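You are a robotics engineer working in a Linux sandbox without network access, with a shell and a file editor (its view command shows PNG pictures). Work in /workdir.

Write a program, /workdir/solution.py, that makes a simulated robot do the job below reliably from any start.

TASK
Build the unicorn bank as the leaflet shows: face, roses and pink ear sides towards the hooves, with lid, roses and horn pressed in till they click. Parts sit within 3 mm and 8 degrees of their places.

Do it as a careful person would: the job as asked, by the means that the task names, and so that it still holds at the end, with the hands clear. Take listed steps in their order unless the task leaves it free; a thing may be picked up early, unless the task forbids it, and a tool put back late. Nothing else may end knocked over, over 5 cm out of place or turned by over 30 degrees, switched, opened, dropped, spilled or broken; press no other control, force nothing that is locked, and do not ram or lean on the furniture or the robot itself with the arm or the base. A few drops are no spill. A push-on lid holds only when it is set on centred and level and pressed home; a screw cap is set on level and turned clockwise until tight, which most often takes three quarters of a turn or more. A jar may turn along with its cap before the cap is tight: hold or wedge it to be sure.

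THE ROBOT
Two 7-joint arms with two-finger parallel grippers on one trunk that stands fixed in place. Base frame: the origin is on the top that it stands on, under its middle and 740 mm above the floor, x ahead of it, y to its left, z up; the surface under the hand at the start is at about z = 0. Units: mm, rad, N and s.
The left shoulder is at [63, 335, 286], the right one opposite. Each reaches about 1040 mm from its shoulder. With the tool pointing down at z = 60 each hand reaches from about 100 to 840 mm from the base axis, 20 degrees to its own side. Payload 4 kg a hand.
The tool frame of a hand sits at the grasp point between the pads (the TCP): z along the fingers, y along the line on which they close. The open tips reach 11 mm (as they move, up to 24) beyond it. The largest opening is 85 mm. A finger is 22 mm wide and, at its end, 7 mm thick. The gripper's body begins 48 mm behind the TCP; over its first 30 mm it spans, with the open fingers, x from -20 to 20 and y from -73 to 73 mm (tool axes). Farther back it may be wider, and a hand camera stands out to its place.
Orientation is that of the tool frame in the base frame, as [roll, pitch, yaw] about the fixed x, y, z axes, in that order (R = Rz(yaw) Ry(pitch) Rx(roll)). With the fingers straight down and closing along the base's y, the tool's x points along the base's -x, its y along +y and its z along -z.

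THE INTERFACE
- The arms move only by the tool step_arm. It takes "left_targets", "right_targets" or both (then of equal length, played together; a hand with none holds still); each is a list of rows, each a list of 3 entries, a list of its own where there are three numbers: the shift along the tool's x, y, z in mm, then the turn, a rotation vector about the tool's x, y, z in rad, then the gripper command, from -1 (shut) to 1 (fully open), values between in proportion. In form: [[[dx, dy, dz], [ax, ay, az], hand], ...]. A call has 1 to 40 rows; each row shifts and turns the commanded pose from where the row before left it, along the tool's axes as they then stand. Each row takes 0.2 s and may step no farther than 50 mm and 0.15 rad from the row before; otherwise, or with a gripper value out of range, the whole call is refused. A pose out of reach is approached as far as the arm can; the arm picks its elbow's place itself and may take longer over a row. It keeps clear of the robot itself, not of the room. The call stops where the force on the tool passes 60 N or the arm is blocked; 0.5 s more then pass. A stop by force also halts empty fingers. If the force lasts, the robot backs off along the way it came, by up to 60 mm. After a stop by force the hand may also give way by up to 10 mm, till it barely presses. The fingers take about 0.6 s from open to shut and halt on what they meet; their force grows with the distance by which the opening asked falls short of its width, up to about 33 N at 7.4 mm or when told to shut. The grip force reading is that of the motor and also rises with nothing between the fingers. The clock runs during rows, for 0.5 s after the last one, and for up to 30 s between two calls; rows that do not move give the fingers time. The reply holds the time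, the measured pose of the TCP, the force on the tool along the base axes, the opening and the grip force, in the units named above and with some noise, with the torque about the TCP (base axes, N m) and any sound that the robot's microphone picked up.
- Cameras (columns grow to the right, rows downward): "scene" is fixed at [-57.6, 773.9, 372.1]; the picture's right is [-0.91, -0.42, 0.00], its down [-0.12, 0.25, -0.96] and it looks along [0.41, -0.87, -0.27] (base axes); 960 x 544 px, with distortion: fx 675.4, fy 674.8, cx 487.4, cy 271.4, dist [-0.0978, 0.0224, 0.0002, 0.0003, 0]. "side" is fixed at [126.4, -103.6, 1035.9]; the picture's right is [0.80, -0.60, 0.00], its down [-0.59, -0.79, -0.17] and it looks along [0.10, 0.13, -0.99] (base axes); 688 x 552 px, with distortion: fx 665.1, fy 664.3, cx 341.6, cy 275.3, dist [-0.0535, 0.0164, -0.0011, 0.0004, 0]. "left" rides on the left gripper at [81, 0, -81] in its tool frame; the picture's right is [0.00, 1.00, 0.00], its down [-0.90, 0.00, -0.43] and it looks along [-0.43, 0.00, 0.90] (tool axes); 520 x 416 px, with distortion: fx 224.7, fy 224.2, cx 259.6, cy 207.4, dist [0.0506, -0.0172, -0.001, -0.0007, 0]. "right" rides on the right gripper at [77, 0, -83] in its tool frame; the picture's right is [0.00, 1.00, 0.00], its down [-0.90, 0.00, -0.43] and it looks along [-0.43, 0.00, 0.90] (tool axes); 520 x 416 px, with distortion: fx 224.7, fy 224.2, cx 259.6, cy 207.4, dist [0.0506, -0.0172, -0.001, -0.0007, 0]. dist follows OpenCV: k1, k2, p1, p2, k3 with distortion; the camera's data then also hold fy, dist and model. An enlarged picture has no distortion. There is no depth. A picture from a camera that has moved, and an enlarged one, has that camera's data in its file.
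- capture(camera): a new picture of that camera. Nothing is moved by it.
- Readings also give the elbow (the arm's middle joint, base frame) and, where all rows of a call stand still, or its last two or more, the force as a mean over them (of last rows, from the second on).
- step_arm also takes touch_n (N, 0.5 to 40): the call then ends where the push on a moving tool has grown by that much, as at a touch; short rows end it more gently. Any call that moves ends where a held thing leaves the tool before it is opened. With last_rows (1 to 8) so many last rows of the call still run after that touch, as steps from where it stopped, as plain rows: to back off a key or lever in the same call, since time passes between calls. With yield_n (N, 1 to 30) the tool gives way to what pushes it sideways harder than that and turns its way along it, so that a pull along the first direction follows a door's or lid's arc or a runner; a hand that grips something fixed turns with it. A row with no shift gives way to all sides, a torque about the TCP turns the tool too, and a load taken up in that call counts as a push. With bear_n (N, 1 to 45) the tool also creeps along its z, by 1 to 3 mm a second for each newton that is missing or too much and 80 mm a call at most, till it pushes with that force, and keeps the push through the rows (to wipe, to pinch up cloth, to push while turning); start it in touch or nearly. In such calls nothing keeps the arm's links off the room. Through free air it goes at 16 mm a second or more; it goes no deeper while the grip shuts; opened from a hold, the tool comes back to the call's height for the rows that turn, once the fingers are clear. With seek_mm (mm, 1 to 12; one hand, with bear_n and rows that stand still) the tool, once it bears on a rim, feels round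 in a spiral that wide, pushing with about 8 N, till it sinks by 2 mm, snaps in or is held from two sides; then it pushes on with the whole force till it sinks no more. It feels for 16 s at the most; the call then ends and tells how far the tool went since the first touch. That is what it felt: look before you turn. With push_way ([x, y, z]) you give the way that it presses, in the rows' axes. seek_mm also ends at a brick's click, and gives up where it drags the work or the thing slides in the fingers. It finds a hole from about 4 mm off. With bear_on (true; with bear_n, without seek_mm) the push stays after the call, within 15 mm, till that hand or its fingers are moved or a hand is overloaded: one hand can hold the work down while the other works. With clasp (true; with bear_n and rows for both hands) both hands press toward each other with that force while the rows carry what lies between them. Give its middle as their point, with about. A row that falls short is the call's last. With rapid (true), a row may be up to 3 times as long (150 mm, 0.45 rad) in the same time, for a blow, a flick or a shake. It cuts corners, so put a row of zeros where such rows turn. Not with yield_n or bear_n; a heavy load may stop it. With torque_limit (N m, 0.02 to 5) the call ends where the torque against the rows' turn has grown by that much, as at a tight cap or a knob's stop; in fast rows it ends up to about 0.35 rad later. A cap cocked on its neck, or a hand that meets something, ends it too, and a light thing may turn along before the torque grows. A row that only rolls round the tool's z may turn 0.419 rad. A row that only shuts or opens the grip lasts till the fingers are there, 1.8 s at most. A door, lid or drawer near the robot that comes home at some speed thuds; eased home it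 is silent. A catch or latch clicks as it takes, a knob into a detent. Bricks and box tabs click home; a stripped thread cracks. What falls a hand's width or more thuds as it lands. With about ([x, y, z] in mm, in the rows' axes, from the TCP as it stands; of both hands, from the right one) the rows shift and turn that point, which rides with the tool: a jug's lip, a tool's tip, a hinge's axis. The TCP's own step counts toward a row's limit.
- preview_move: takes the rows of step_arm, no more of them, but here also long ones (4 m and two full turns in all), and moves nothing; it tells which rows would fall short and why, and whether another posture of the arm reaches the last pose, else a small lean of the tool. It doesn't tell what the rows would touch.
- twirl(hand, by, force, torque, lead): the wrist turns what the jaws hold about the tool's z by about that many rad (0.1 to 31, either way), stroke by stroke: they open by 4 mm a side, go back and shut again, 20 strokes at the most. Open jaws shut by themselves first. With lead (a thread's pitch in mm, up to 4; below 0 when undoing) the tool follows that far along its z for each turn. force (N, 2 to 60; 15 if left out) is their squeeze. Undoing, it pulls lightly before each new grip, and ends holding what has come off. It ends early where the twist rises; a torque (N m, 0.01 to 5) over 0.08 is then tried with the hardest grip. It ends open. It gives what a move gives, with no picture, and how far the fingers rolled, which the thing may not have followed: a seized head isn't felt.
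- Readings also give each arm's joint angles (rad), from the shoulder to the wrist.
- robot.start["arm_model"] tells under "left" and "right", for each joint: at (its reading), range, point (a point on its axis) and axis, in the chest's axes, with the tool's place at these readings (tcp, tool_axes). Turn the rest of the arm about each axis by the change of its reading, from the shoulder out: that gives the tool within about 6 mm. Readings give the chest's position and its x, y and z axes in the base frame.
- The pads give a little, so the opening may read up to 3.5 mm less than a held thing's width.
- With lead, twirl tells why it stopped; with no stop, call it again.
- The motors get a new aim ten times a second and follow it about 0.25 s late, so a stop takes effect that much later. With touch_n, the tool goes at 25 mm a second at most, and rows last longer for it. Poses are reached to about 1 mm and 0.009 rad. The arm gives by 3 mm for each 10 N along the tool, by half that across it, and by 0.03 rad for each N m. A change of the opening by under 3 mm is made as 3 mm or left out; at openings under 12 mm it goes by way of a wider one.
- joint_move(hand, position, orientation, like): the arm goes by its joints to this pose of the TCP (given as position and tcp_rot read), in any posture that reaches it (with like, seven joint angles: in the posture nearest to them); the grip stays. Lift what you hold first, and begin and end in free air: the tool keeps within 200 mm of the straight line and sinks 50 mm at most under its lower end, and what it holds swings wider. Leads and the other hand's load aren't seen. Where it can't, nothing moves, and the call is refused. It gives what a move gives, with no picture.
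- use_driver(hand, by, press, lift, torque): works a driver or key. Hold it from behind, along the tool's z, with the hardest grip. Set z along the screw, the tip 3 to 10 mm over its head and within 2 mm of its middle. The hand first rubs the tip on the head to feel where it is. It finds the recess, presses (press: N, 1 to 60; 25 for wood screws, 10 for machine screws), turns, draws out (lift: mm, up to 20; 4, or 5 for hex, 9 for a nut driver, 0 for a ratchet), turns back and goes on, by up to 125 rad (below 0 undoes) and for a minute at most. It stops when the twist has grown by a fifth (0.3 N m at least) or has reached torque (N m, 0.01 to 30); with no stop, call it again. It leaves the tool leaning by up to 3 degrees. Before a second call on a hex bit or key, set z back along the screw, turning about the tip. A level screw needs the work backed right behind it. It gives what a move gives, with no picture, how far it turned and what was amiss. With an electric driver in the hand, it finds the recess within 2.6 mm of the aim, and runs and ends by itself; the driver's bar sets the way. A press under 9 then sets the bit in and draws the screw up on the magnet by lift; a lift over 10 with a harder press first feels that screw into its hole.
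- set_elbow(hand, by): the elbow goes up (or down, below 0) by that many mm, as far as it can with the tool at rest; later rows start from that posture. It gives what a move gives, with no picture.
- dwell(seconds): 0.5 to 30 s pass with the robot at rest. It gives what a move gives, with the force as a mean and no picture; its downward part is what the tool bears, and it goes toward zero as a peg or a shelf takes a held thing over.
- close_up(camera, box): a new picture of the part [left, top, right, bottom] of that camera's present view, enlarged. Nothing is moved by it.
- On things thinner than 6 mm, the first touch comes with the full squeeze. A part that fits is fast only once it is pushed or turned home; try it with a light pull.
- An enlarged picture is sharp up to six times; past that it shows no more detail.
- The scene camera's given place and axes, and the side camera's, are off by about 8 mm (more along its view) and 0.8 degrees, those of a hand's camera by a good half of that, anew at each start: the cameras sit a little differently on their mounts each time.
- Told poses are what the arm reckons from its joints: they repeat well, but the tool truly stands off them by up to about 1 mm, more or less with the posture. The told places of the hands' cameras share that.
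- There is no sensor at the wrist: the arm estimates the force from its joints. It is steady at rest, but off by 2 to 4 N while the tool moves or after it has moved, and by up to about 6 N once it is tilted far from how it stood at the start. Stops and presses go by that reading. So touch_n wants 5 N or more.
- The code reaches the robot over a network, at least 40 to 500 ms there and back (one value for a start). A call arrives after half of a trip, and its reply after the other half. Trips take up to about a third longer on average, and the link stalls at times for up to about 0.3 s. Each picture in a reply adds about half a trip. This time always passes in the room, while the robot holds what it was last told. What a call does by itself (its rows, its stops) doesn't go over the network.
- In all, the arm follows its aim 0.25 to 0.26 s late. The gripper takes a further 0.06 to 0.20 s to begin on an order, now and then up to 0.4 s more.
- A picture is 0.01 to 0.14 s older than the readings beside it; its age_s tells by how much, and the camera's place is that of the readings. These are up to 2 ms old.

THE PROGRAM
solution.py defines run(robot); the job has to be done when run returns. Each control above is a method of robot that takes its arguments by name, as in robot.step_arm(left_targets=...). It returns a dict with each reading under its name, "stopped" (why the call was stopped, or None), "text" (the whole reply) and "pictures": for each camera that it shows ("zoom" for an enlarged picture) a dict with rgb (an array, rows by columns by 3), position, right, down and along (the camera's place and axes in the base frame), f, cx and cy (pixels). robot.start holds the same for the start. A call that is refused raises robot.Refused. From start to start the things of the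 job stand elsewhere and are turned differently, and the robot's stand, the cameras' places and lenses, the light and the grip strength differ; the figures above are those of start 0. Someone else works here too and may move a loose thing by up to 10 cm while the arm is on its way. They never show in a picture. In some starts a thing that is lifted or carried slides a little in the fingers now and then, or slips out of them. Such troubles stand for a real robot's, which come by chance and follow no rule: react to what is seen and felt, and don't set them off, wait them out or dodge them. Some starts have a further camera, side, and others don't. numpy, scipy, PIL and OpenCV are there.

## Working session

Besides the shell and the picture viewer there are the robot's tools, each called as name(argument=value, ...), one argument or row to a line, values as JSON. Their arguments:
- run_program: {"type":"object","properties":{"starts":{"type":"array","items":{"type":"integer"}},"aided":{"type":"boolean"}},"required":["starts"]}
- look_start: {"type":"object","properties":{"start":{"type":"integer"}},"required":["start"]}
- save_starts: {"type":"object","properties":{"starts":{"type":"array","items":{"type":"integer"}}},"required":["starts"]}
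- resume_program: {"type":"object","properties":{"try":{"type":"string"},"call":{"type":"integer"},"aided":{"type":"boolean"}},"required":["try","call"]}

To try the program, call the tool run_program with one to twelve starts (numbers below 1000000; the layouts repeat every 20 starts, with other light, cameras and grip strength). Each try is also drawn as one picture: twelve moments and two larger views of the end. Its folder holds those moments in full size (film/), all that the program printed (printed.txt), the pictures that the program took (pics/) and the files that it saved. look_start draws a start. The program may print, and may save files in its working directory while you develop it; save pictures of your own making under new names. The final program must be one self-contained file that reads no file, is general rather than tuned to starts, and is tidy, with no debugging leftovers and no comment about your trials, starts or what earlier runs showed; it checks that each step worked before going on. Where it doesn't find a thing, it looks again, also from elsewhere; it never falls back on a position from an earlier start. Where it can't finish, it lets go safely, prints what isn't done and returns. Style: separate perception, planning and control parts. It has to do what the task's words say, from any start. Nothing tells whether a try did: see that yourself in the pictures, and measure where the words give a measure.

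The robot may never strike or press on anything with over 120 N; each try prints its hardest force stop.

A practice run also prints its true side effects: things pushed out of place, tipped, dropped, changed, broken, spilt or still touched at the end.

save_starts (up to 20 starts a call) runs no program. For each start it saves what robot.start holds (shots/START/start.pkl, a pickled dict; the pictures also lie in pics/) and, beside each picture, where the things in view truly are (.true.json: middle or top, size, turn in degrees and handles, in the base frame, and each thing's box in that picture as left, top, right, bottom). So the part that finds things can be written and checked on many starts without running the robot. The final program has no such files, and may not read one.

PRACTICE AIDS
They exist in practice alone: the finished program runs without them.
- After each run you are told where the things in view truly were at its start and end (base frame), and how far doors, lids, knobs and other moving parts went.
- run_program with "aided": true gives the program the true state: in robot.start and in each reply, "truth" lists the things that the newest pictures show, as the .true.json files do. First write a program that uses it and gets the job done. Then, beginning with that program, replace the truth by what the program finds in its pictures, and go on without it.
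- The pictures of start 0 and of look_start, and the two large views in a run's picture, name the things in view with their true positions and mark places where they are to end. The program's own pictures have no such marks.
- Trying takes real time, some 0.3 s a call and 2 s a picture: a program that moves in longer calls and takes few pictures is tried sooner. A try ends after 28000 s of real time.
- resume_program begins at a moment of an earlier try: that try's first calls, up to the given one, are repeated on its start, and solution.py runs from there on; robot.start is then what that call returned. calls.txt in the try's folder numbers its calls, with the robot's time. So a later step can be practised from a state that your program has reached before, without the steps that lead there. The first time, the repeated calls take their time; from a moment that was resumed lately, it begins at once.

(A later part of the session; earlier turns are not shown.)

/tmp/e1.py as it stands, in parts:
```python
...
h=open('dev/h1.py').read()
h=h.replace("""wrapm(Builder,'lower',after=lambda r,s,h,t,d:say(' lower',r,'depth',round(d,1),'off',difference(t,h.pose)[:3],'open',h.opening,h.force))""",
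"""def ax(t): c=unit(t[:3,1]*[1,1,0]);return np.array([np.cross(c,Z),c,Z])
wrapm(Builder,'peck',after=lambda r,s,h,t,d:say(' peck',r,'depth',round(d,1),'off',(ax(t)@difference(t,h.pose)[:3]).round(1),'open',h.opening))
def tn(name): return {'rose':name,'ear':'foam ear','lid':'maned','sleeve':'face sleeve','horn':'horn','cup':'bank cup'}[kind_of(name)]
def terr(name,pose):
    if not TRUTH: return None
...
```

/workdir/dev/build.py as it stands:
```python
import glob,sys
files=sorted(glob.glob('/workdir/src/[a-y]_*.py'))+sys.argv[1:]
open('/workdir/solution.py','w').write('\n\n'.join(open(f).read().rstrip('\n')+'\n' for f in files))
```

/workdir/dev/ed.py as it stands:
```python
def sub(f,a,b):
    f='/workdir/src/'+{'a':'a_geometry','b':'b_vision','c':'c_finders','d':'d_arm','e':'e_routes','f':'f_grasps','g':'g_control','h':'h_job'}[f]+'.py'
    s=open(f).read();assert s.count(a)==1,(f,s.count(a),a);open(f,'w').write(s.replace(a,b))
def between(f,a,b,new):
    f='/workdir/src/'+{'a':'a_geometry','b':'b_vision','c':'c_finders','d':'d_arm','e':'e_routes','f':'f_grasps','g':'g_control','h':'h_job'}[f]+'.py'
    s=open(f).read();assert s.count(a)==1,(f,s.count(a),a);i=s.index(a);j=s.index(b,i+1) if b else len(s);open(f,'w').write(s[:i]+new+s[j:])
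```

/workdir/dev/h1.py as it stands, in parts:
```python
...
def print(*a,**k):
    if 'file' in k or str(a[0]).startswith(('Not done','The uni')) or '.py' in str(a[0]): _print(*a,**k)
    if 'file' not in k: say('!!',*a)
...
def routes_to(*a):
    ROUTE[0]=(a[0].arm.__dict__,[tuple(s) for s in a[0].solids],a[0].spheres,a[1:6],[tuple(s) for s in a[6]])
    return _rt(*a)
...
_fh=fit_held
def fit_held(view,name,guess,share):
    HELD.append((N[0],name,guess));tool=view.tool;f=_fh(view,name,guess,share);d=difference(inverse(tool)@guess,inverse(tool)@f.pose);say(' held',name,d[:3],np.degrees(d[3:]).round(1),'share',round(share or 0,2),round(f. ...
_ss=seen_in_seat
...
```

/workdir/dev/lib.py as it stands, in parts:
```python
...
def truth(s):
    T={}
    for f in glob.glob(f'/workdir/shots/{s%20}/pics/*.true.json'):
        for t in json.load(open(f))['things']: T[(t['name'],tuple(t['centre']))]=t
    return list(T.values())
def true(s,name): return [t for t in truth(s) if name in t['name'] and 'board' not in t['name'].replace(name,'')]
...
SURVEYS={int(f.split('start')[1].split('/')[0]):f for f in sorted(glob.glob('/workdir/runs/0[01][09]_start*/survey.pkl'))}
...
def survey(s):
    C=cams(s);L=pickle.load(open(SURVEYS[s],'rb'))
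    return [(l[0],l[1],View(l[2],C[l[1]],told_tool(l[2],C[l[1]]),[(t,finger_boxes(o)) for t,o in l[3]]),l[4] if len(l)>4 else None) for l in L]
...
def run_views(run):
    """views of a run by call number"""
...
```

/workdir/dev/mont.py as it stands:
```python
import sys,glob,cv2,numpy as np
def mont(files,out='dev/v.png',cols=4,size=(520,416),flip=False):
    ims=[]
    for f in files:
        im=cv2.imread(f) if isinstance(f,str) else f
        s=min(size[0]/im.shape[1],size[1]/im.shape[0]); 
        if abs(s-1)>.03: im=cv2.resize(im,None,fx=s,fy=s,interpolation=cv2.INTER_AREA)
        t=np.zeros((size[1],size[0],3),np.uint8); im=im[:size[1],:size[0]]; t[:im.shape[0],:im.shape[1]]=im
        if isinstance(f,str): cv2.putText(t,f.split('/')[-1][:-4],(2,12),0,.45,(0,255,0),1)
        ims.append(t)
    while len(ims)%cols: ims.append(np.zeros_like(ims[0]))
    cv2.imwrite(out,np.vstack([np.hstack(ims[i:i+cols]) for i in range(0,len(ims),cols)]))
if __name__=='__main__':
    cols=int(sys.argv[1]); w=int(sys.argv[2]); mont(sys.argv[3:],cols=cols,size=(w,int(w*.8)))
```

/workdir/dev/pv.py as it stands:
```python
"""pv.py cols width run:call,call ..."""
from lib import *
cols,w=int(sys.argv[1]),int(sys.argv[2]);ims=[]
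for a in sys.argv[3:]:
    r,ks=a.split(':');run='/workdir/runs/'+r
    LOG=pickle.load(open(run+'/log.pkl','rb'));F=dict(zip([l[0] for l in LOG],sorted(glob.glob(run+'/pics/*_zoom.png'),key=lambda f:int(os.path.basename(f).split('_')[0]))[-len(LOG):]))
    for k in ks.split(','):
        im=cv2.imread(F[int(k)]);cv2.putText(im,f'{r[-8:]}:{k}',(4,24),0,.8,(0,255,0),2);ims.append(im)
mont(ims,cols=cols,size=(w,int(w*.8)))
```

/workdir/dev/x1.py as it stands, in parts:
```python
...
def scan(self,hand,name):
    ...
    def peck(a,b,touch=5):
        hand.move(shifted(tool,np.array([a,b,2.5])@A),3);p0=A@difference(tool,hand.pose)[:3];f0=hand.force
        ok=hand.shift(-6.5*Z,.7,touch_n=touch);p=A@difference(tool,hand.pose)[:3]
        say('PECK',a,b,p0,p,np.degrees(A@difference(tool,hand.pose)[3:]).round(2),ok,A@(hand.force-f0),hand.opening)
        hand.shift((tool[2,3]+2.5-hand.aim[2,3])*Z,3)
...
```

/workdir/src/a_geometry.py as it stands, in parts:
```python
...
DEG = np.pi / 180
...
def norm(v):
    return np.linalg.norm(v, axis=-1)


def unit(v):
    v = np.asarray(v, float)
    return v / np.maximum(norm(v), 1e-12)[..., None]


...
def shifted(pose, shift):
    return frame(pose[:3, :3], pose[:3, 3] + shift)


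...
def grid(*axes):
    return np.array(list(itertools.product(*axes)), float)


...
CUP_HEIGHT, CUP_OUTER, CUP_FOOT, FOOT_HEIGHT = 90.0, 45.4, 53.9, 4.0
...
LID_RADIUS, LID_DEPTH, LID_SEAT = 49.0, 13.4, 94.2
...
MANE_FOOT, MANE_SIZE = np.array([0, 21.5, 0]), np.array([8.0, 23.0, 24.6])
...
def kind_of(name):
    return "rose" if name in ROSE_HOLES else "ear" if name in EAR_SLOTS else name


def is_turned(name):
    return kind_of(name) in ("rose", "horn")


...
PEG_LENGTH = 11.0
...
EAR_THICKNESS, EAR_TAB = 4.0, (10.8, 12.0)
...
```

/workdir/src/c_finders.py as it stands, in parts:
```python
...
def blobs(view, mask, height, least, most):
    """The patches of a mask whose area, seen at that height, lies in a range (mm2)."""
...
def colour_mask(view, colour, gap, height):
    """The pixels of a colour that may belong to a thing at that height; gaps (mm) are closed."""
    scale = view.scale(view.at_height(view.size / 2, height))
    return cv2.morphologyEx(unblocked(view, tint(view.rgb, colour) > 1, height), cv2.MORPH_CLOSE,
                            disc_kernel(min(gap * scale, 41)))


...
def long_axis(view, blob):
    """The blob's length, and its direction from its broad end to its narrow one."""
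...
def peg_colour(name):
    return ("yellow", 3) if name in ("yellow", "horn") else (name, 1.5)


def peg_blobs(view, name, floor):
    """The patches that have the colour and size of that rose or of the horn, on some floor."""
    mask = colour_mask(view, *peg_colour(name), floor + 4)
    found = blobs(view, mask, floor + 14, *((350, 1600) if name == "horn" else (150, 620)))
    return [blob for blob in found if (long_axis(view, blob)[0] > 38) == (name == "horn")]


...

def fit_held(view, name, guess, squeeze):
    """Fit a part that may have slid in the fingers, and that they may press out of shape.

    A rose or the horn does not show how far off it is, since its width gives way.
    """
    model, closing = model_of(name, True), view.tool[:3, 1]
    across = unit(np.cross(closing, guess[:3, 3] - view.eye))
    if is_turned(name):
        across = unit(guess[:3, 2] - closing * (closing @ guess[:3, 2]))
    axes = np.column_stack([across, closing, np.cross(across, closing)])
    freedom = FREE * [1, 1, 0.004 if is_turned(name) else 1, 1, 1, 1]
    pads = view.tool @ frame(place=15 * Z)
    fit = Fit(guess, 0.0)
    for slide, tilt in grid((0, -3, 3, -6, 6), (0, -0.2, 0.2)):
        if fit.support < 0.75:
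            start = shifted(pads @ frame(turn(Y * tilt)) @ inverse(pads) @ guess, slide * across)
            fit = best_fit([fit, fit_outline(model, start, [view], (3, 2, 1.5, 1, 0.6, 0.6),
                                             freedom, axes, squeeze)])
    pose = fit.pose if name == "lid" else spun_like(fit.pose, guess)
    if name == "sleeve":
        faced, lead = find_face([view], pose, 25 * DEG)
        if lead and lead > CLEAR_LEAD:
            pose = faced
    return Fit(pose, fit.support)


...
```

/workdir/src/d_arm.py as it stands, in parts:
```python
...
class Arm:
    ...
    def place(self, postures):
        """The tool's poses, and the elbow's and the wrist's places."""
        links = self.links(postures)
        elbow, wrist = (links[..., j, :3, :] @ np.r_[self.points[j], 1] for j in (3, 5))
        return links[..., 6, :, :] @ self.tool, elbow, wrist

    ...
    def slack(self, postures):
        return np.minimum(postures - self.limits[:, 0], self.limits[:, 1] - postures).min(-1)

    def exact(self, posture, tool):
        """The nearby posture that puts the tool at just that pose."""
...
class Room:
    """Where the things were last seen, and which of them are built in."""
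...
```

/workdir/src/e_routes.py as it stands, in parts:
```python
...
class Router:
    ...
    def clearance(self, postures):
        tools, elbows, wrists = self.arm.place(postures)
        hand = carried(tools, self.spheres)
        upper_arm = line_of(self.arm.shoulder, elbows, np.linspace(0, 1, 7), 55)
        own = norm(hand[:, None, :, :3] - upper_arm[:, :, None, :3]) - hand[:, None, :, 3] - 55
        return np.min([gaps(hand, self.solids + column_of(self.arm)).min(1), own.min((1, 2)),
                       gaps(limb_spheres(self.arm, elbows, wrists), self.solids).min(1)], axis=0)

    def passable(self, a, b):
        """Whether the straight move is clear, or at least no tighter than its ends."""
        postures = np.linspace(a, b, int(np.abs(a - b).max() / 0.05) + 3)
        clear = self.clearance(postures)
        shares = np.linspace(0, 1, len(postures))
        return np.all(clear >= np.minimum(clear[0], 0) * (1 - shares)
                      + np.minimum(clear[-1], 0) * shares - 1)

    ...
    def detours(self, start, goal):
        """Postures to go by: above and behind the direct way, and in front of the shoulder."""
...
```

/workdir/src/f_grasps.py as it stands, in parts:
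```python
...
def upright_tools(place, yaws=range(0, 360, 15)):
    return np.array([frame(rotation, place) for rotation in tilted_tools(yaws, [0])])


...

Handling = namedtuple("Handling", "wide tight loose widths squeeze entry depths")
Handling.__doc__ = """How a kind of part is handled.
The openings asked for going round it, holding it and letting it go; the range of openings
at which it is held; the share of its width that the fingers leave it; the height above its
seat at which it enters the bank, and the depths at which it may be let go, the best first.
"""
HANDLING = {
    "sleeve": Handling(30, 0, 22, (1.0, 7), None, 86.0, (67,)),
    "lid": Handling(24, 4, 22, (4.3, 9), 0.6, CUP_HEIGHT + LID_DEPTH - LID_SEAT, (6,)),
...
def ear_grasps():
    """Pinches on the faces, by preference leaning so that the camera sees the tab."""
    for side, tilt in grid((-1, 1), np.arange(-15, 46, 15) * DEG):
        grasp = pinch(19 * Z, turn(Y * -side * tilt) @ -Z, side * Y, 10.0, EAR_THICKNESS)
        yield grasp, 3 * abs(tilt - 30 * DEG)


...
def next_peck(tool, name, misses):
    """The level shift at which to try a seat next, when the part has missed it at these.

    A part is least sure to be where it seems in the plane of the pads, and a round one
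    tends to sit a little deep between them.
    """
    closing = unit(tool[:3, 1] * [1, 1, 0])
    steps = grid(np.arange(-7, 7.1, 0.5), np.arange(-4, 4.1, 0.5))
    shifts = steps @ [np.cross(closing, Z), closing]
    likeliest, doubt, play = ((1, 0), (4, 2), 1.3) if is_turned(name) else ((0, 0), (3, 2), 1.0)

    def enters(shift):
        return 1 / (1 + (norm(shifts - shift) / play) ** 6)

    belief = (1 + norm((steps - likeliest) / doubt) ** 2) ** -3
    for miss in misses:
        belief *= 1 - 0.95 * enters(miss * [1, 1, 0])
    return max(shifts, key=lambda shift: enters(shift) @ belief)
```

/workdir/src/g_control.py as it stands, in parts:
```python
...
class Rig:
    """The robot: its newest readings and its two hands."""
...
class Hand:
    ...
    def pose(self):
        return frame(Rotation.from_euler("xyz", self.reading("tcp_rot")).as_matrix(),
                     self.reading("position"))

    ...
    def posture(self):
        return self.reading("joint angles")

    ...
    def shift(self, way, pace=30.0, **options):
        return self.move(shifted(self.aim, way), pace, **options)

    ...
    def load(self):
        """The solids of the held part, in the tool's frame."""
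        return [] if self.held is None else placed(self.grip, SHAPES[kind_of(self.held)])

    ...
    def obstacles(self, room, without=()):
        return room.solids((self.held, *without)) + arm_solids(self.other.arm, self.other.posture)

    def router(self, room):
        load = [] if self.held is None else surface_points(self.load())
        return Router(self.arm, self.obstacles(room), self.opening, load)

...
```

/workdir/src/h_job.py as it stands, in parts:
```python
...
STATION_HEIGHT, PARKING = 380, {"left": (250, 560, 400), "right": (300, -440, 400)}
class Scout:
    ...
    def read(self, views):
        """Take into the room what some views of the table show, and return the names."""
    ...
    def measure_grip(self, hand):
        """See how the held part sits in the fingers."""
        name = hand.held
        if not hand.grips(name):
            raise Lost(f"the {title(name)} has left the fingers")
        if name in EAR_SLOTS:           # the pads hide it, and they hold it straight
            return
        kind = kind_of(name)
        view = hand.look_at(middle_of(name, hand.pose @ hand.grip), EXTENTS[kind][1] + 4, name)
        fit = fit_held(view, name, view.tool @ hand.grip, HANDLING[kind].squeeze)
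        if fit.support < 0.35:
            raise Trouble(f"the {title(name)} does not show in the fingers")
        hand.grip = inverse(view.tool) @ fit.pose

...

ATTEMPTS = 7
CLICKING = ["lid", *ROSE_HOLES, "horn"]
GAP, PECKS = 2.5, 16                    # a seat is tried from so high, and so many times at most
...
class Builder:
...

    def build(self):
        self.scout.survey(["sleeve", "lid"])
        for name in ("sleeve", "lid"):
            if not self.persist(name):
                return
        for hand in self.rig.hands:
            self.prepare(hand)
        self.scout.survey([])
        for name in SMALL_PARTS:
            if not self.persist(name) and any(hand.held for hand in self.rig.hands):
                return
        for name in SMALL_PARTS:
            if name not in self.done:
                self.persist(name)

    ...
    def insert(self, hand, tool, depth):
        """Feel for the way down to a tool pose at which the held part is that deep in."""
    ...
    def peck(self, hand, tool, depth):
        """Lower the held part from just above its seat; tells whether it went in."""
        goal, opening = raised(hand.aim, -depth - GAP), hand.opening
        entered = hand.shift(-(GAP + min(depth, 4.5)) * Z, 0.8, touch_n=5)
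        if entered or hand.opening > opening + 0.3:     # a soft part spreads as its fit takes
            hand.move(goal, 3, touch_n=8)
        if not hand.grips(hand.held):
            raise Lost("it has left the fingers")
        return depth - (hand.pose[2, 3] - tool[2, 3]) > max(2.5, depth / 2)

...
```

View /workdir/dev/v.png

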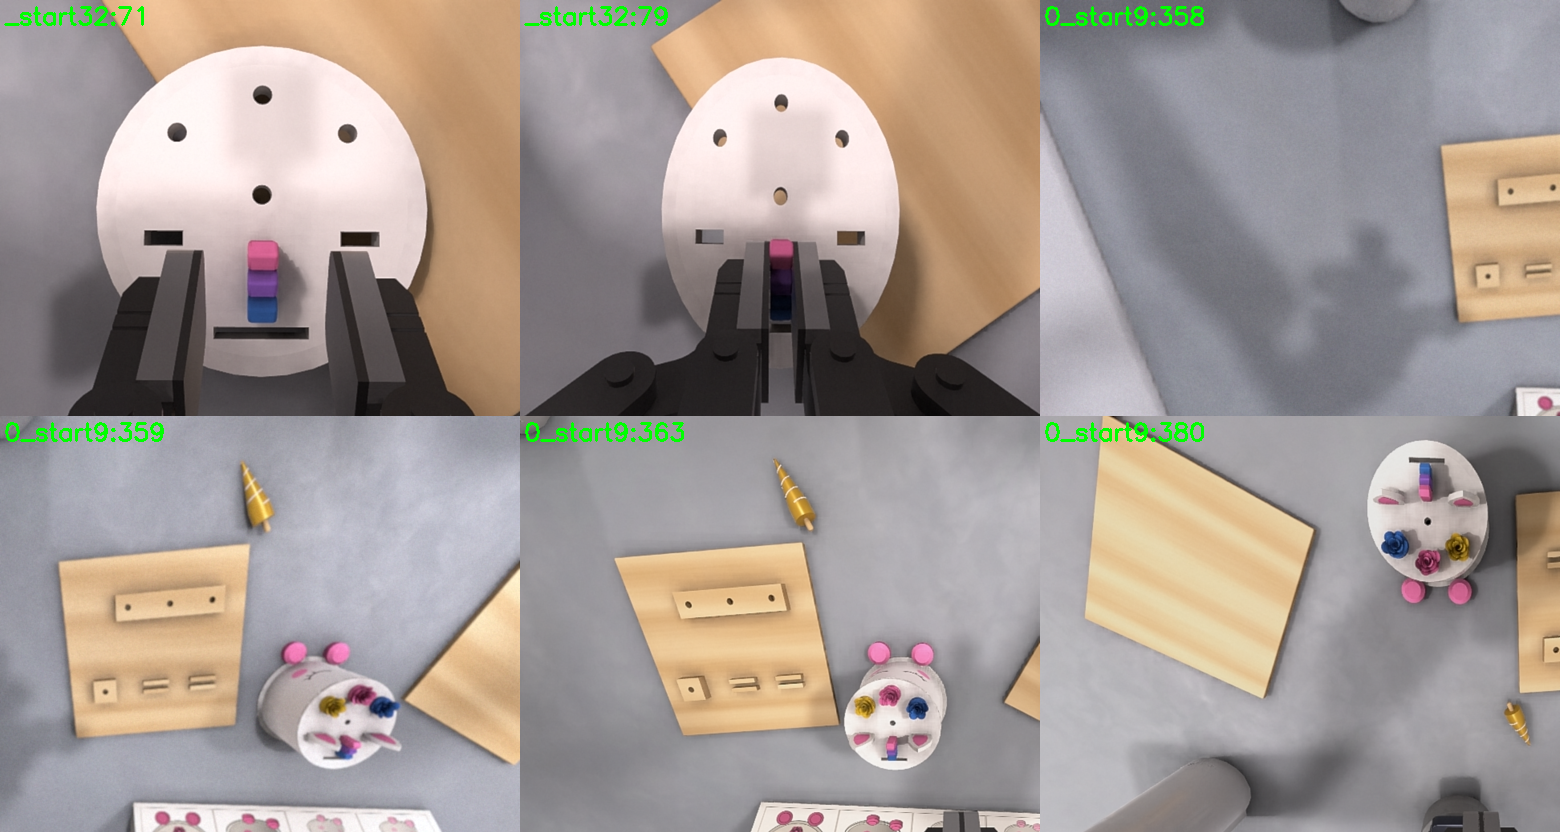

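```bash
cd /workdir; cat > /tmp/t.py <<'EOF'
exec(open('/workdir/dev/lib.py').read())
V=run_views('runs/030_start9')
for n in (359,363,380):
    v=V[n];m=colour_mask(v,'yellow',3,4)
    print(n,[(b.place.round(),round(b.area),round(long_axis(v,b)[0])) for b in blobs(v,m,14,40,3000)])
import pickle
for run in('030_start9','030_start25','030_start32'):
    V=run_views('runs/'+run);T,H=pickle.load(open(f'runs/{run}/truth.pkl','rb'))
    n,name,g=[h for h in H if h[1]=='lid'][0];v=V[n]
    print(run,v.opening,[(s,round(fit_held(v,'lid',g,s).support,2)) for s in (.5,.55,.6,.65,.7,.75,.8,.85,.9)])
EOF
python3 /tmp/t.py; grep "leave.*open [4-9]\.[0-9] " runs/030*/trace.txt | cut -c1-80
```

```text
359 [(array([139., -94.,  14.]), 40, 8), (array([150., -89.,  14.]), 44, 8), (array([165., -78.,  14.]), 301, 25), (array([366.,  50.,  14.]), 408, 31)]
363 [(array([147., -80.,  14.]), 61, 11), (array([166., -72.,  14.]), 391, 29), (array([368., -27.,  14.]), 412, 24)]
380 [(array([349.,  -5.,  14.]), 428, 24), (array([169., -72.,  14.]), 372, 28)]
030_start9 4.8 [(0.5, np.float64(0.88)), (0.55, np.float64(0.94)), (0.6, np.float64(0.94)), (0.65, np.float64(0.94)), (0.7, np.float64(0.94)), (0.75, np.float64(0.27)), (0.8, np.float64(0.21)), (0.85, np.float64(0.19)), (0.9, np.float64(0.15))]
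030_start25 5.2 [(0.5, np.float64(0.37)), (0.55, np.float64(0.97)), (0.6, np.float64(0.97)), (0.65, np.float64(0.97)), (0.7, np.float64(0.97)), (0.75, np.float64(0.97)), (0.8, np.float64(0.34)), (0.85, np.float64(0.22)), (0.9, np.float64(0.2))]
030_start32 6.0 [(0.5, np.float64(0.22)), (0.55, np.float64(0.22)), (0.6, np.float64(0.28)), (0.65, np.float64(0.44)), (0.7, np.float64(1.0)), (0.75, np.float64(1.0)), (0.8, np.float64(1.0)), (0.85, np.float64(1.0)), (0.9, np.float64(1.0))]
runs/030_start25/trace.txt:  71  leave left open 5.2 17.0 tips 33.6 [-1.7  0.9 -
runs/030_start32/trace.txt:  76  leave left open 6.5 6.4 tips 31.1 [ 1.2 -1.2  0
runs/030_start9/trace.txt:  70  leave left open 4.8 24.6 tips 24.4 [ 0.3  0.2 -0
```

save_starts(
  starts=[20,21,22,23,24,26,27,28,29,30,31,33,34,35,36,37,38,39,45,52],
)

```text
shots/20: start.pkl, pics/000_scene.true.json, pics/000_right.true.json, pics/000_left.true.json, pics/000_side.true.json
shots/21: start.pkl, pics/000_scene.true.json, pics/000_right.true.json, pics/000_left.true.json, pics/000_side.true.json
shots/22: start.pkl, pics/000_scene.true.json, pics/000_right.true.json, pics/000_left.true.json, pics/000_side.true.json
shots/23: start.pkl, pics/000_scene.true.json, pics/000_right.true.json, pics/000_left.true.json, pics/000_side.true.json
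shots/24: start.pkl, pics/000_scene.true.json, pics/000_right.true.json, pics/000_left.true.json, pics/000_side.true.json
shots/26: start.pkl, pics/000_scene.true.json, pics/000_right.true.json, pics/000_left.true.json, pics/000_side.true.json
shots/27: start.pkl, pics/000_scene.true.json, pics/000_right.true.json, pics/000_left.true.json, pics/000_side.true.json
shots/28: start.pkl, pics/000_scene.true.json, pics/000_right.true.json, pics/000_left.true.json, pics/000_side.true.json
shots/29: start.pkl, pics/000_scene.true.json, pics/000_right.true.json, pics/000_left.true.json, pics/000_side.true.json
shots/30: start.pkl, pics/000_scene.true.json, pics/000_right.true.json, pics/000_left.true.json, pics/000_side.true.json
shots/31: start.pkl, pics/000_scene.true.json, pics/000_right.true.json, pics/000_left.true.json, pics/000_side.true.json
shots/33: start.pkl, pics/000_scene.true.json, pics/000_right.true.json, pics/000_left.true.json, pics/000_side.true.json
shots/34: start.pkl, pics/000_scene.true.json, pics/000_right.true.json, pics/000_left.true.json, pics/000_side.true.json
shots/35: start.pkl, pics/000_scene.true.json, pics/000_right.true.json, pics/000_left.true.json, pics/000_side.true.json
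shots/36: start.pkl, pics/000_scene.true.json, pics/000_right.true.json, pics/000_left.true.json, pics/000_side.true.json
shots/37: start.pkl, pics/000_scene.true.json, pics/000_right.true.json, pics/000_left.true.json, pics/000_side.true.json
shots/38: start.pkl, pics/000_scene.true.json, pics/000_right.true.json, pics/000_left.true.json, pics/000_side.true.json
shots/39: start.pkl, pics/000_scene.true.json, pics/000_right.true.json, pics/000_left.true.json, pics/000_side.true.json
shots/45: start.pkl, pics/000_scene.true.json, pics/000_right.true.json, pics/000_left.true.json, pics/000_side.true.json
shots/52: start.pkl, pics/000_scene.true.json, pics/000_right.true.json, pics/000_left.true.json, pics/000_side.true.json
```

```bash
cd /workdir; cat > /tmp/t.py <<'EOF'
exec(open('/workdir/dev/lib.py').read())
sets={s:[x[2] for x in survey(s)] for s in sorted(SURVEYS)}
for run in sorted(glob.glob('runs/0[23][78 0]_start*')):
    try: V=run_views(run)
    except Exception as e: continue
    s=int(run.split('start')[1]);sets[(s,run[5:8])]=[V[k] for k in sorted(V)[:6]]
for s,vs in sets.items():
    s0=s[0] if isinstance(s,tuple) else s
    h=np.array(true(s0,'horn')[0]['centre']);out=[]
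    for gap in (3,5,7):
        peg_colour=lambda name:("yellow",gap)
        hb=[b for v in vs for b in peg_blobs(v,'horn',0)];yb=[b for v in vs for b in peg_blobs(v,'yellow',0)]
        R=np.array([t['centre'] for t in true(s0,'rose')])
        out.append(f"{sum(norm(b.place-h)<25 for b in hb)}/{len(hb)} y{sum(norm(R-b.place).min()<20 for b in yb)}/{len(yb)}")
    print(s,out)
EOF
python3 /tmp/t.py 2>&1 | tr -d "'" | paste - - | cut -c1-150
```

```text
0 [3/3 y5/8, 7/7 y5/5, 7/7 y5/5]	1 [4/4 y5/5, 5/5 y5/7, 6/6 y5/5]
2 [5/6 y7/10, 7/8 y7/9, 7/8 y7/9]	4 [1/1 y9/12, 2/2 y9/12, 3/3 y10/12]
7 [1/1 y5/8, 4/4 y5/5, 4/4 y5/5]	9 [3/3 y5/9, 6/6 y5/6, 7/7 y5/5]
12 [4/4 y5/8, 7/7 y5/5, 7/7 y5/5]	16 [8/8 y12/15, 11/11 y12/12, 11/11 y12/12]
18 [3/3 y5/9, 6/6 y5/7, 6/6 y5/7]	(17, 020) [0/0 y0/0, 0/0 y0/0, 0/0 y0/0]
(9, 027) [0/0 y3/6, 2/2 y3/4, 3/3 y3/3]	(12, 028) [0/0 y3/5, 2/2 y3/3, 2/2 y3/4]
(14, 028) [0/0 y3/6, 2/2 y3/5, 3/3 y3/4]	(18, 028) [0/0 y0/1, 1/1 y0/0, 1/1 y0/0]
(3, 028) [0/0 y3/6, 3/3 y3/3, 3/3 y3/3]	(24, 030) [0/0 y0/0, 0/0 y0/0, 0/0 y0/0]
(25, 030) [0/0 y3/7, 3/3 y3/3, 3/3 y3/3]	(32, 030) [1/1 y3/4, 2/2 y3/3, 2/2 y3/3]
(9, 030) [0/0 y3/6, 2/2 y3/4, 3/3 y3/3]	
```

```bash
cd /workdir; python3 - <<'EOF'
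import sys; sys.path.insert(0,'dev')
from ed import sub, between
sub('e','''        shares = np.linspace(0, 1, len(postures))
        return np.all(clear >= np.minimum(clear[0], 0) * (1 - shares)
                      + np.minimum(clear[-1], 0) * shares - 1)''','''        fading = np.minimum(np.linspace(2, 0, len(postures)), 1)
        return np.all(clear > np.minimum(min(clear[0], 0) * fading,
                                         min(clear[-1], 0) * fading[::-1]) - 2)''')
sub('e','''(-70, 0, 10), (-80, 0, 110),
                               (-150, 0, 60))]''','''(-70, 0, 10), (-80, 0, 110),
                               (-120, 0, -10), (-150, 0, 60))]''')
EOF
cat > dev/t40.py <<'EOF'
from lib import *
class R: pass
for s in sorted(int(d) for d in os.listdir('/workdir/shots')):
    st=pickle.load(open(f'/workdir/shots/{s}/start.pkl','rb'));R.start=st;rig=Rig(R);room=Room();out=[]
    for hand,goal in ((rig.hands[0],PARKING['left']),(rig.hands[1],(310,-250,380))):
        r=hand.router(room);rt=next(routes_to(r,hand.posture,upright_tools(goal,range(0,360,30) if hand.side=='left' else range(-30,31,10)),0.,85,0,hand.obstacles(room)),None)
        out.append((hand.pose[:3,3].round().astype(int).tolist(),int(r.clearance(hand.posture[None])[0]),rt and len(rt[1])))
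    if any(o[1]<0 or not o[2] or o[2]>2 for o in out): print(s,out)
EOF
python3 dev/t40.py
```

```text
0 [([370, 71, 366], 0, 2), ([377, -262, 360], -7, 1)]
1 [([376, 16, 310], -7, 3), ([354, -294, 348], -29, 1)]
2 [([348, 301, 351], 21, 1), ([375, -30, 307], -6, 1)]
3 [([424, 462, 327], -54, 1), ([376, -13, 284], -6, 2)]
4 [([442, 127, 273], -47, 3), ([411, -207, 294], -41, 1)]
5 [([370, 68, 289], -1, 2), ([344, -306, 366], 0, 1)]
7 [([376, 17, 266], -3, 2), ([430, -332, 321], -60, 1)]
8 [([441, 446, 282], -56, 2), ([376, 7, 317], -6, 2)]
9 [([441, 132, 299], -69, 2), ([416, -195, 288], -46, 1)]
10 [([410, 512, 282], -40, 1), ([374, 37, 288], -6, 2)]
11 [([430, 162, 364], -61, 2), ([389, -246, 353], -19, 1)]
12 [([375, 29, 313], -5, 2), ([385, -250, 338], -15, 1)]
13 [([400, 228, 328], -31, 2), ([366, -89, 365], 3, 1)]
14 [([362, 98, 326], 5, 2), ([391, -242, 344], -22, 1)]
15 [([431, 332, 358], -61, 2), ([376, -8, 354], -6, 1)]
16 [([445, 115, 291], -65, 2), ([412, -355, 342], -52, 1)]
17 [([431, 332, 311], -61, 2), ([363, -100, 337], 6, 1)]
18 [([450, 92, 262], -35, 3), ([402, -223, 331], -32, 1)]
19 [([381, 257, 366], -11, 2), ([452, -82, 267], -40, 2)]
20 [([362, 102, 362], 6, 2), ([384, -254, 336], -14, 1)]
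21 [([596, 85, 236], -95, None), ([478, -496, 313], -87, 2)]
22 [([425, 339, 279], -53, 1), ([371, -63, 317], -1, 1)]
23 [([440, 431, 358], -70, 1), ([376, 0, 344], -7, 2)]
24 [([439, 136, 256], -29, 3), ([416, -196, 297], -47, 1)]
26 [([349, 140, 366], 20, 2), ([408, -212, 273], -36, 1)]
27 [([374, 45, 316], -4, 2), ([522, -459, 281], -68, None)]
28 [([442, 444, 298], -71, 1), ([376, -7, 312], -7, 2)]
29 [([432, 158, 358], -63, 2), ([405, -219, 312], -35, 1)]
30 [([374, 503, 319], -5, 1), ([370, 65, 236], 16, 2)]
31 [([452, 85, 286], -58, 3), ([419, -190, 363], -50, 1)]
33 [([422, 182, 331], -53, 2), ([437, -144, 281], -54, 2)]
34 [([369, 74, 340], 0, 2), ([420, -346, 331], -50, 1)]
35 [([421, 402, 334], -51, 1), ([370, -64, 361], -1, 1)]
36 [([448, 106, 288], -61, 2), ([392, -241, 307], -22, 1)]
37 [([395, 237, 302], -25, 2), ([359, -111, 366], 9, 1)]
38 [([364, 97, 366], 5, 2), ([396, -233, 287], -27, 1)]
39 [([381, 257, 314], -12, 1), ([451, -91, 289], -63, 2)]
45 [([374, 48, 284], -4, 2), ([410, -356, 279], -39, 1)]
52 [([447, 108, 286], -59, 3), ([532, -403, 262], -57, None)]
```

```bash
cd /workdir; cat > /tmp/t.py <<'EOF'
exec(open('/workdir/dev/lib.py').read())
class R: pass
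for s,i in ((21,0),(27,1),(52,1)):
    st=pickle.load(open(f'/workdir/shots/{s}/start.pkl','rb'));R.start=st;rig=Rig(R);room=Room();hand=rig.hands[i];r=hand.router(room);q=hand.posture
    print(s,q,hand.arm.place(q)[1:],true(s,'leaflet')[0]['centre'],hand.arm.slack(q))
    D=r.detours(q,q)
    for d in D[:7]: print(hand.arm.place(d)[0][:3,3].round(),r.clearance(np.linspace(q,d,7)).round(),r.passable(q,d))
EOF
python3 /tmp/t.py; python3 dev/pv.py 2>/dev/null; python3 - <<'EOF'
import sys;sys.path.insert(0,'/workdir/dev')
from mont import mont
mont([f'/workdir/shots/{s}/pics/000_scene.png' for s in (21,27,52,24)],cols=2,size=(720,408))
EOF
```

```text
21 [ 0.197  0.785 -0.538  1.007  0.375  1.435  2.492] (array([350.753, 278.449, 585.768]), array([595.337,  85.141, 545.633])) [580.0, -84.0, 133.0] 0.5623300000000002
[290. 228. 320.] [-95. -71. -64. -74. -23.  29.  40.] False
[290. 228. 320.] [-95. -71. -64. -74. -23.  29.  40.] False
[290. 228. 320.] [-95. -71. -64. -74. -23.  29.  40.] False
[290. 228. 320.] [-95. -71. -64. -74. -23.  29.  40.] False
[290. 228. 320.] [-95. -71. -64. -74. -23.  29.  40.] False
[290. 228. 320.] [-95. -71. -64. -74. -23.  29.  40.] False
[290. 228. 320.] [-95. -71. -64. -74. -23.  29.  40.] False
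27 [ 0.178  0.483  0.728  1.412 -0.321  1.367 -2.585] (array([ 257.215, -301.526,  656.561]), array([ 521.486, -458.83 ,  590.993])) [588.0, -61.0, 133.0] 0.46933000000000025
[ 310. -222.  313.] [-68. -51. -43. -41. -50. -10.  40.] False
[ 289. -228.  320.] [-68. -63. -72. -68. -25.  24.  40.] False
[ 289. -228.  320.] [-68. -63. -72. -68. -25.  24.  40.] False
[ 289. -228.  320.] [-68. -63. -72. -68. -25.  24.  40.] False
[ 310. -222.  313.] [-68. -51. -43. -41. -50. -10.  40.] False
[ 289. -228.  320.] [-68. -63. -72. -68. -25.  24.  40.] False
[ 289. -228.  320.] [-68. -63. -72. -68. -25.  24.  40.] False
52 [ 0.435  0.559  0.979  1.471 -0.468  1.358 -2.569] (array([ 270.098, -241.292,  639.89 ]), array([ 531.41 , -401.979,  571.076])) [554.0, -51.0, 133.0] 0.48533000000000026
[ 310. -222.  313.] [-57. -43. -42. -43. -51.  -0.  40.] False
[ 290. -228.  320.] [-57. -59. -49. -61. -32.  20.  40.] False
[ 290. -228.  320.] [-57. -59. -49. -61. -32.  20.  40.] False
[ 290. -228.  320.] [-57. -59. -49. -61. -32.  20.  40.] False
[ 310. -222.  313.] [-57. -43. -42. -43. -51.  -0.  40.] False
[ 290. -228.  320.] [-57. -59. -49. -61. -32.  20.  40.] False
[ 290. -228.  320.] [-57. -59. -49. -61. -32.  20.  40.] False
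```

View /workdir/dev/v.png

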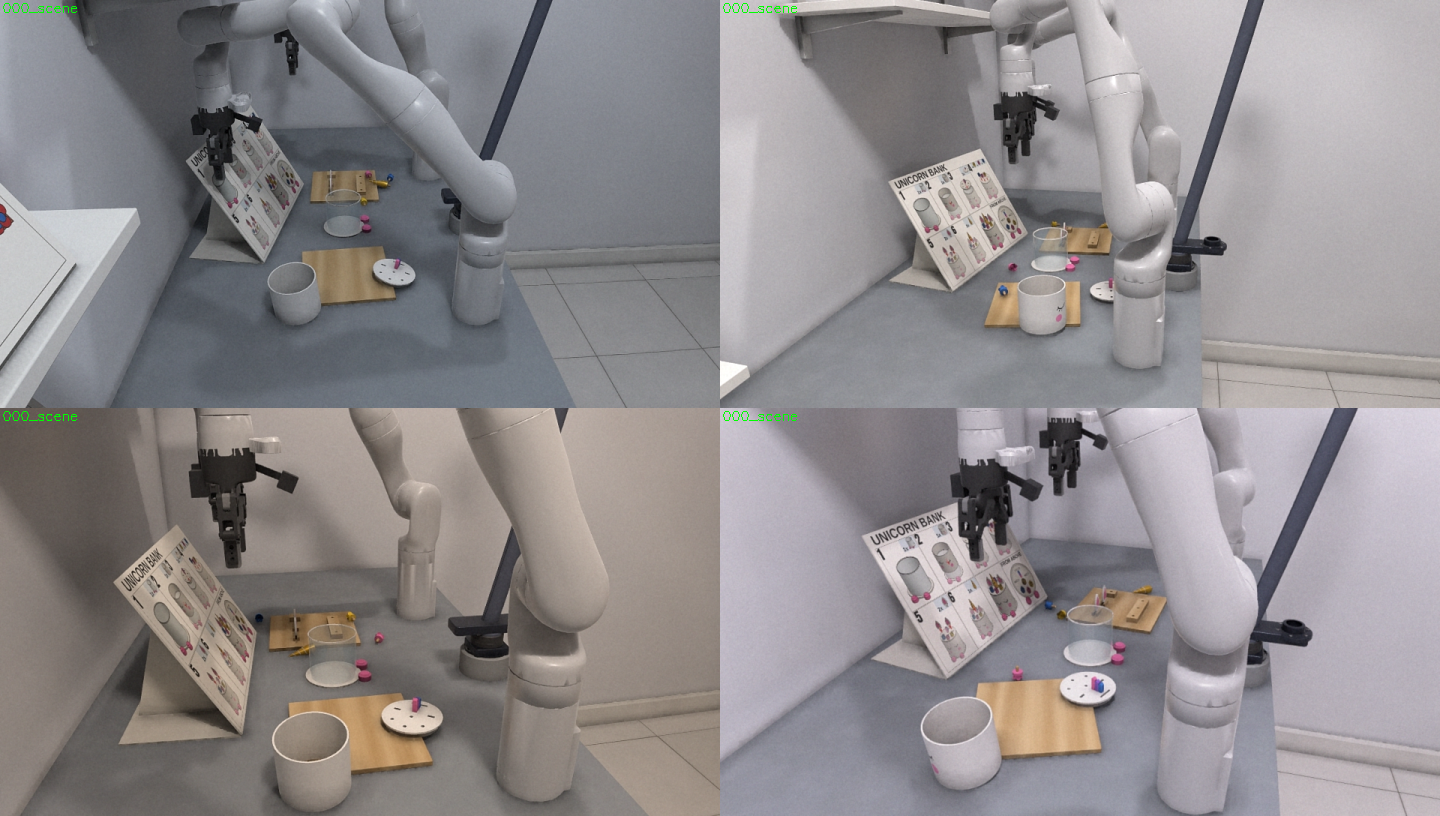

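```bash
cd /workdir; python3 - <<'EOF'
import sys; sys.path.insert(0,'dev')
from ed import sub, between
sub('c','return ("yellow", 3) if name','return ("yellow", 6) if name')
sub('c','''def fit_held(view, name, guess, squeeze):''','''def fit_held(view, name, guess, opening):''')
sub('c','''    across = unit(np.cross(closing, guess[:3, 3] - view.eye))
    if is_turned(name):
        across = unit(guess[:3, 2] - closing * (closing @ guess[:3, 2]))
''','''    squeeze = {"lid": opening / MANE_SIZE[0], "rose": 0.93, "horn": 0.91}.get(kind_of(name))
    outward = np.cross(guess[:3, 2], closing) if is_turned(name) else guess[:3, 3] - view.eye
    across = unit(np.cross(closing, outward))
''')
sub('h','HANDLING[kind].squeeze)','hand.opening)')
sub('f','"wide tight loose widths squeeze entry depths"','"wide tight loose widths entry depths"')
sub('f','''at which it is held; the share of its width that the fingers leave it; the height above its
seat at which it enters the bank, and the depths at which it may be let go, the best first.''','''at which it is held; the height above its seat at which it enters the bank, and the depths at
which it may be let go, the best first.''')
between('f','    "sleeve": Handling(','}\nHOVER','''    "sleeve": Handling(30, 0, 22, (1.0, 7), 86.0, (67,)),
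    "lid": Handling(24, 3, 22, (3.8, 9), CUP_HEIGHT + LID_DEPTH - LID_SEAT, (6,)),
    "rose": Handling(30, 14, 26, (15, 25), PEG_LENGTH, (7, 5.5, 4)),
    "ear": Handling(18, 0, 14, (1.0, 7), EAR_TAB[1], (10, 7)),
    "horn": Handling(30, 0, 24, (6, 23), PEG_LENGTH, (7, 5.5, 4)),
''')
sub('f','else ((0, 0), (3, 2), 1.0)','else ((0, 0), (4, 1.6), 1.0)')
sub('h','> max(2.5, depth / 2)','> max(2.5, depth / 4)')
sub('f','''"""Pinches on the faces, by preference leaning so that the camera sees the tab."""
    for side, tilt in grid((-1, 1), np.arange(-15, 46, 15) * DEG):''','''"""Pinches on the faces, by preference upright."""
    for side, tilt in grid((-1, 1), np.arange(-30, 46, 15) * DEG):''')
sub('f','yield grasp, 3 * abs(tilt - 30 * DEG)','yield grasp, 2 * tilt ** 2')
sub('h','''    def build(self):
''','''    def build(self):
        for hand in self.rig.hands:     # out from under whatever stands ahead
            hand.shift(min(0, START_LINE - hand.pose[0, 3]) * X)
''')
sub('h','ATTEMPTS = 7\n','ATTEMPTS, START_LINE = 8, 345.0\n')
h=open('dev/h1.py').read().replace("def fit_held(view,name,guess,share):","def fit_held(view,name,guess,op):").replace("_fh(view,name,guess,share)","_fh(view,name,guess,op)").replace("'share',round(share or 0,2),","")
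open('dev/h1.py','w').write(h)
s=open('dev/t40.py').read().replace("    for hand,goal in","    for h in rig.hands: rig.readings[h.side+'_joint angles']=h.arm.exact(h.posture,shifted(h.pose,min(0,345-h.pose[0,3])*X))\n    for hand,goal in").replace("o[1]<0 or","o[1]<-10 or")
open('dev/t40.py','w').write(s)
EOF
python3 dev/t40.py; grep -n "open 4\.\|open 5\.\|open 6\." runs/028*/trace.txt | cut -c1-80 | head
```

```text
1 [([376, 16, 310], 23, 2), ([354, -294, 348], -31, 1)]
16 [([445, 115, 291], 23, 2), ([412, -355, 342], -64, 1)]
21 [([596, 85, 236], 37, 2), ([478, -496, 313], -13, 1)]
34 [([369, 74, 340], 23, 2), ([420, -346, 331], -61, 1)]
runs/028_start12/trace.txt:83:  71  leave left open 4.8 22.6 tips 31.5 [-1.2  0.
runs/028_start14/trace.txt:31:  75  leave left open 4.8 18.8 tips 29.5 [ 0.1  0.
runs/028_start18/trace.txt:37:  81  leave left open 4.8 23.4 tips 28.7 [0.2 0.3 
runs/028_start3/trace.txt:31:  74  leave left open 4.8 19.2 tips 25.2 [ 0.8 -0.3
```

```bash
cd /workdir; python3 dev/build.py dev/h1.py; python3 -c "import ast;ast.parse(open('solution.py').read())"
```

```text
(no output)
```

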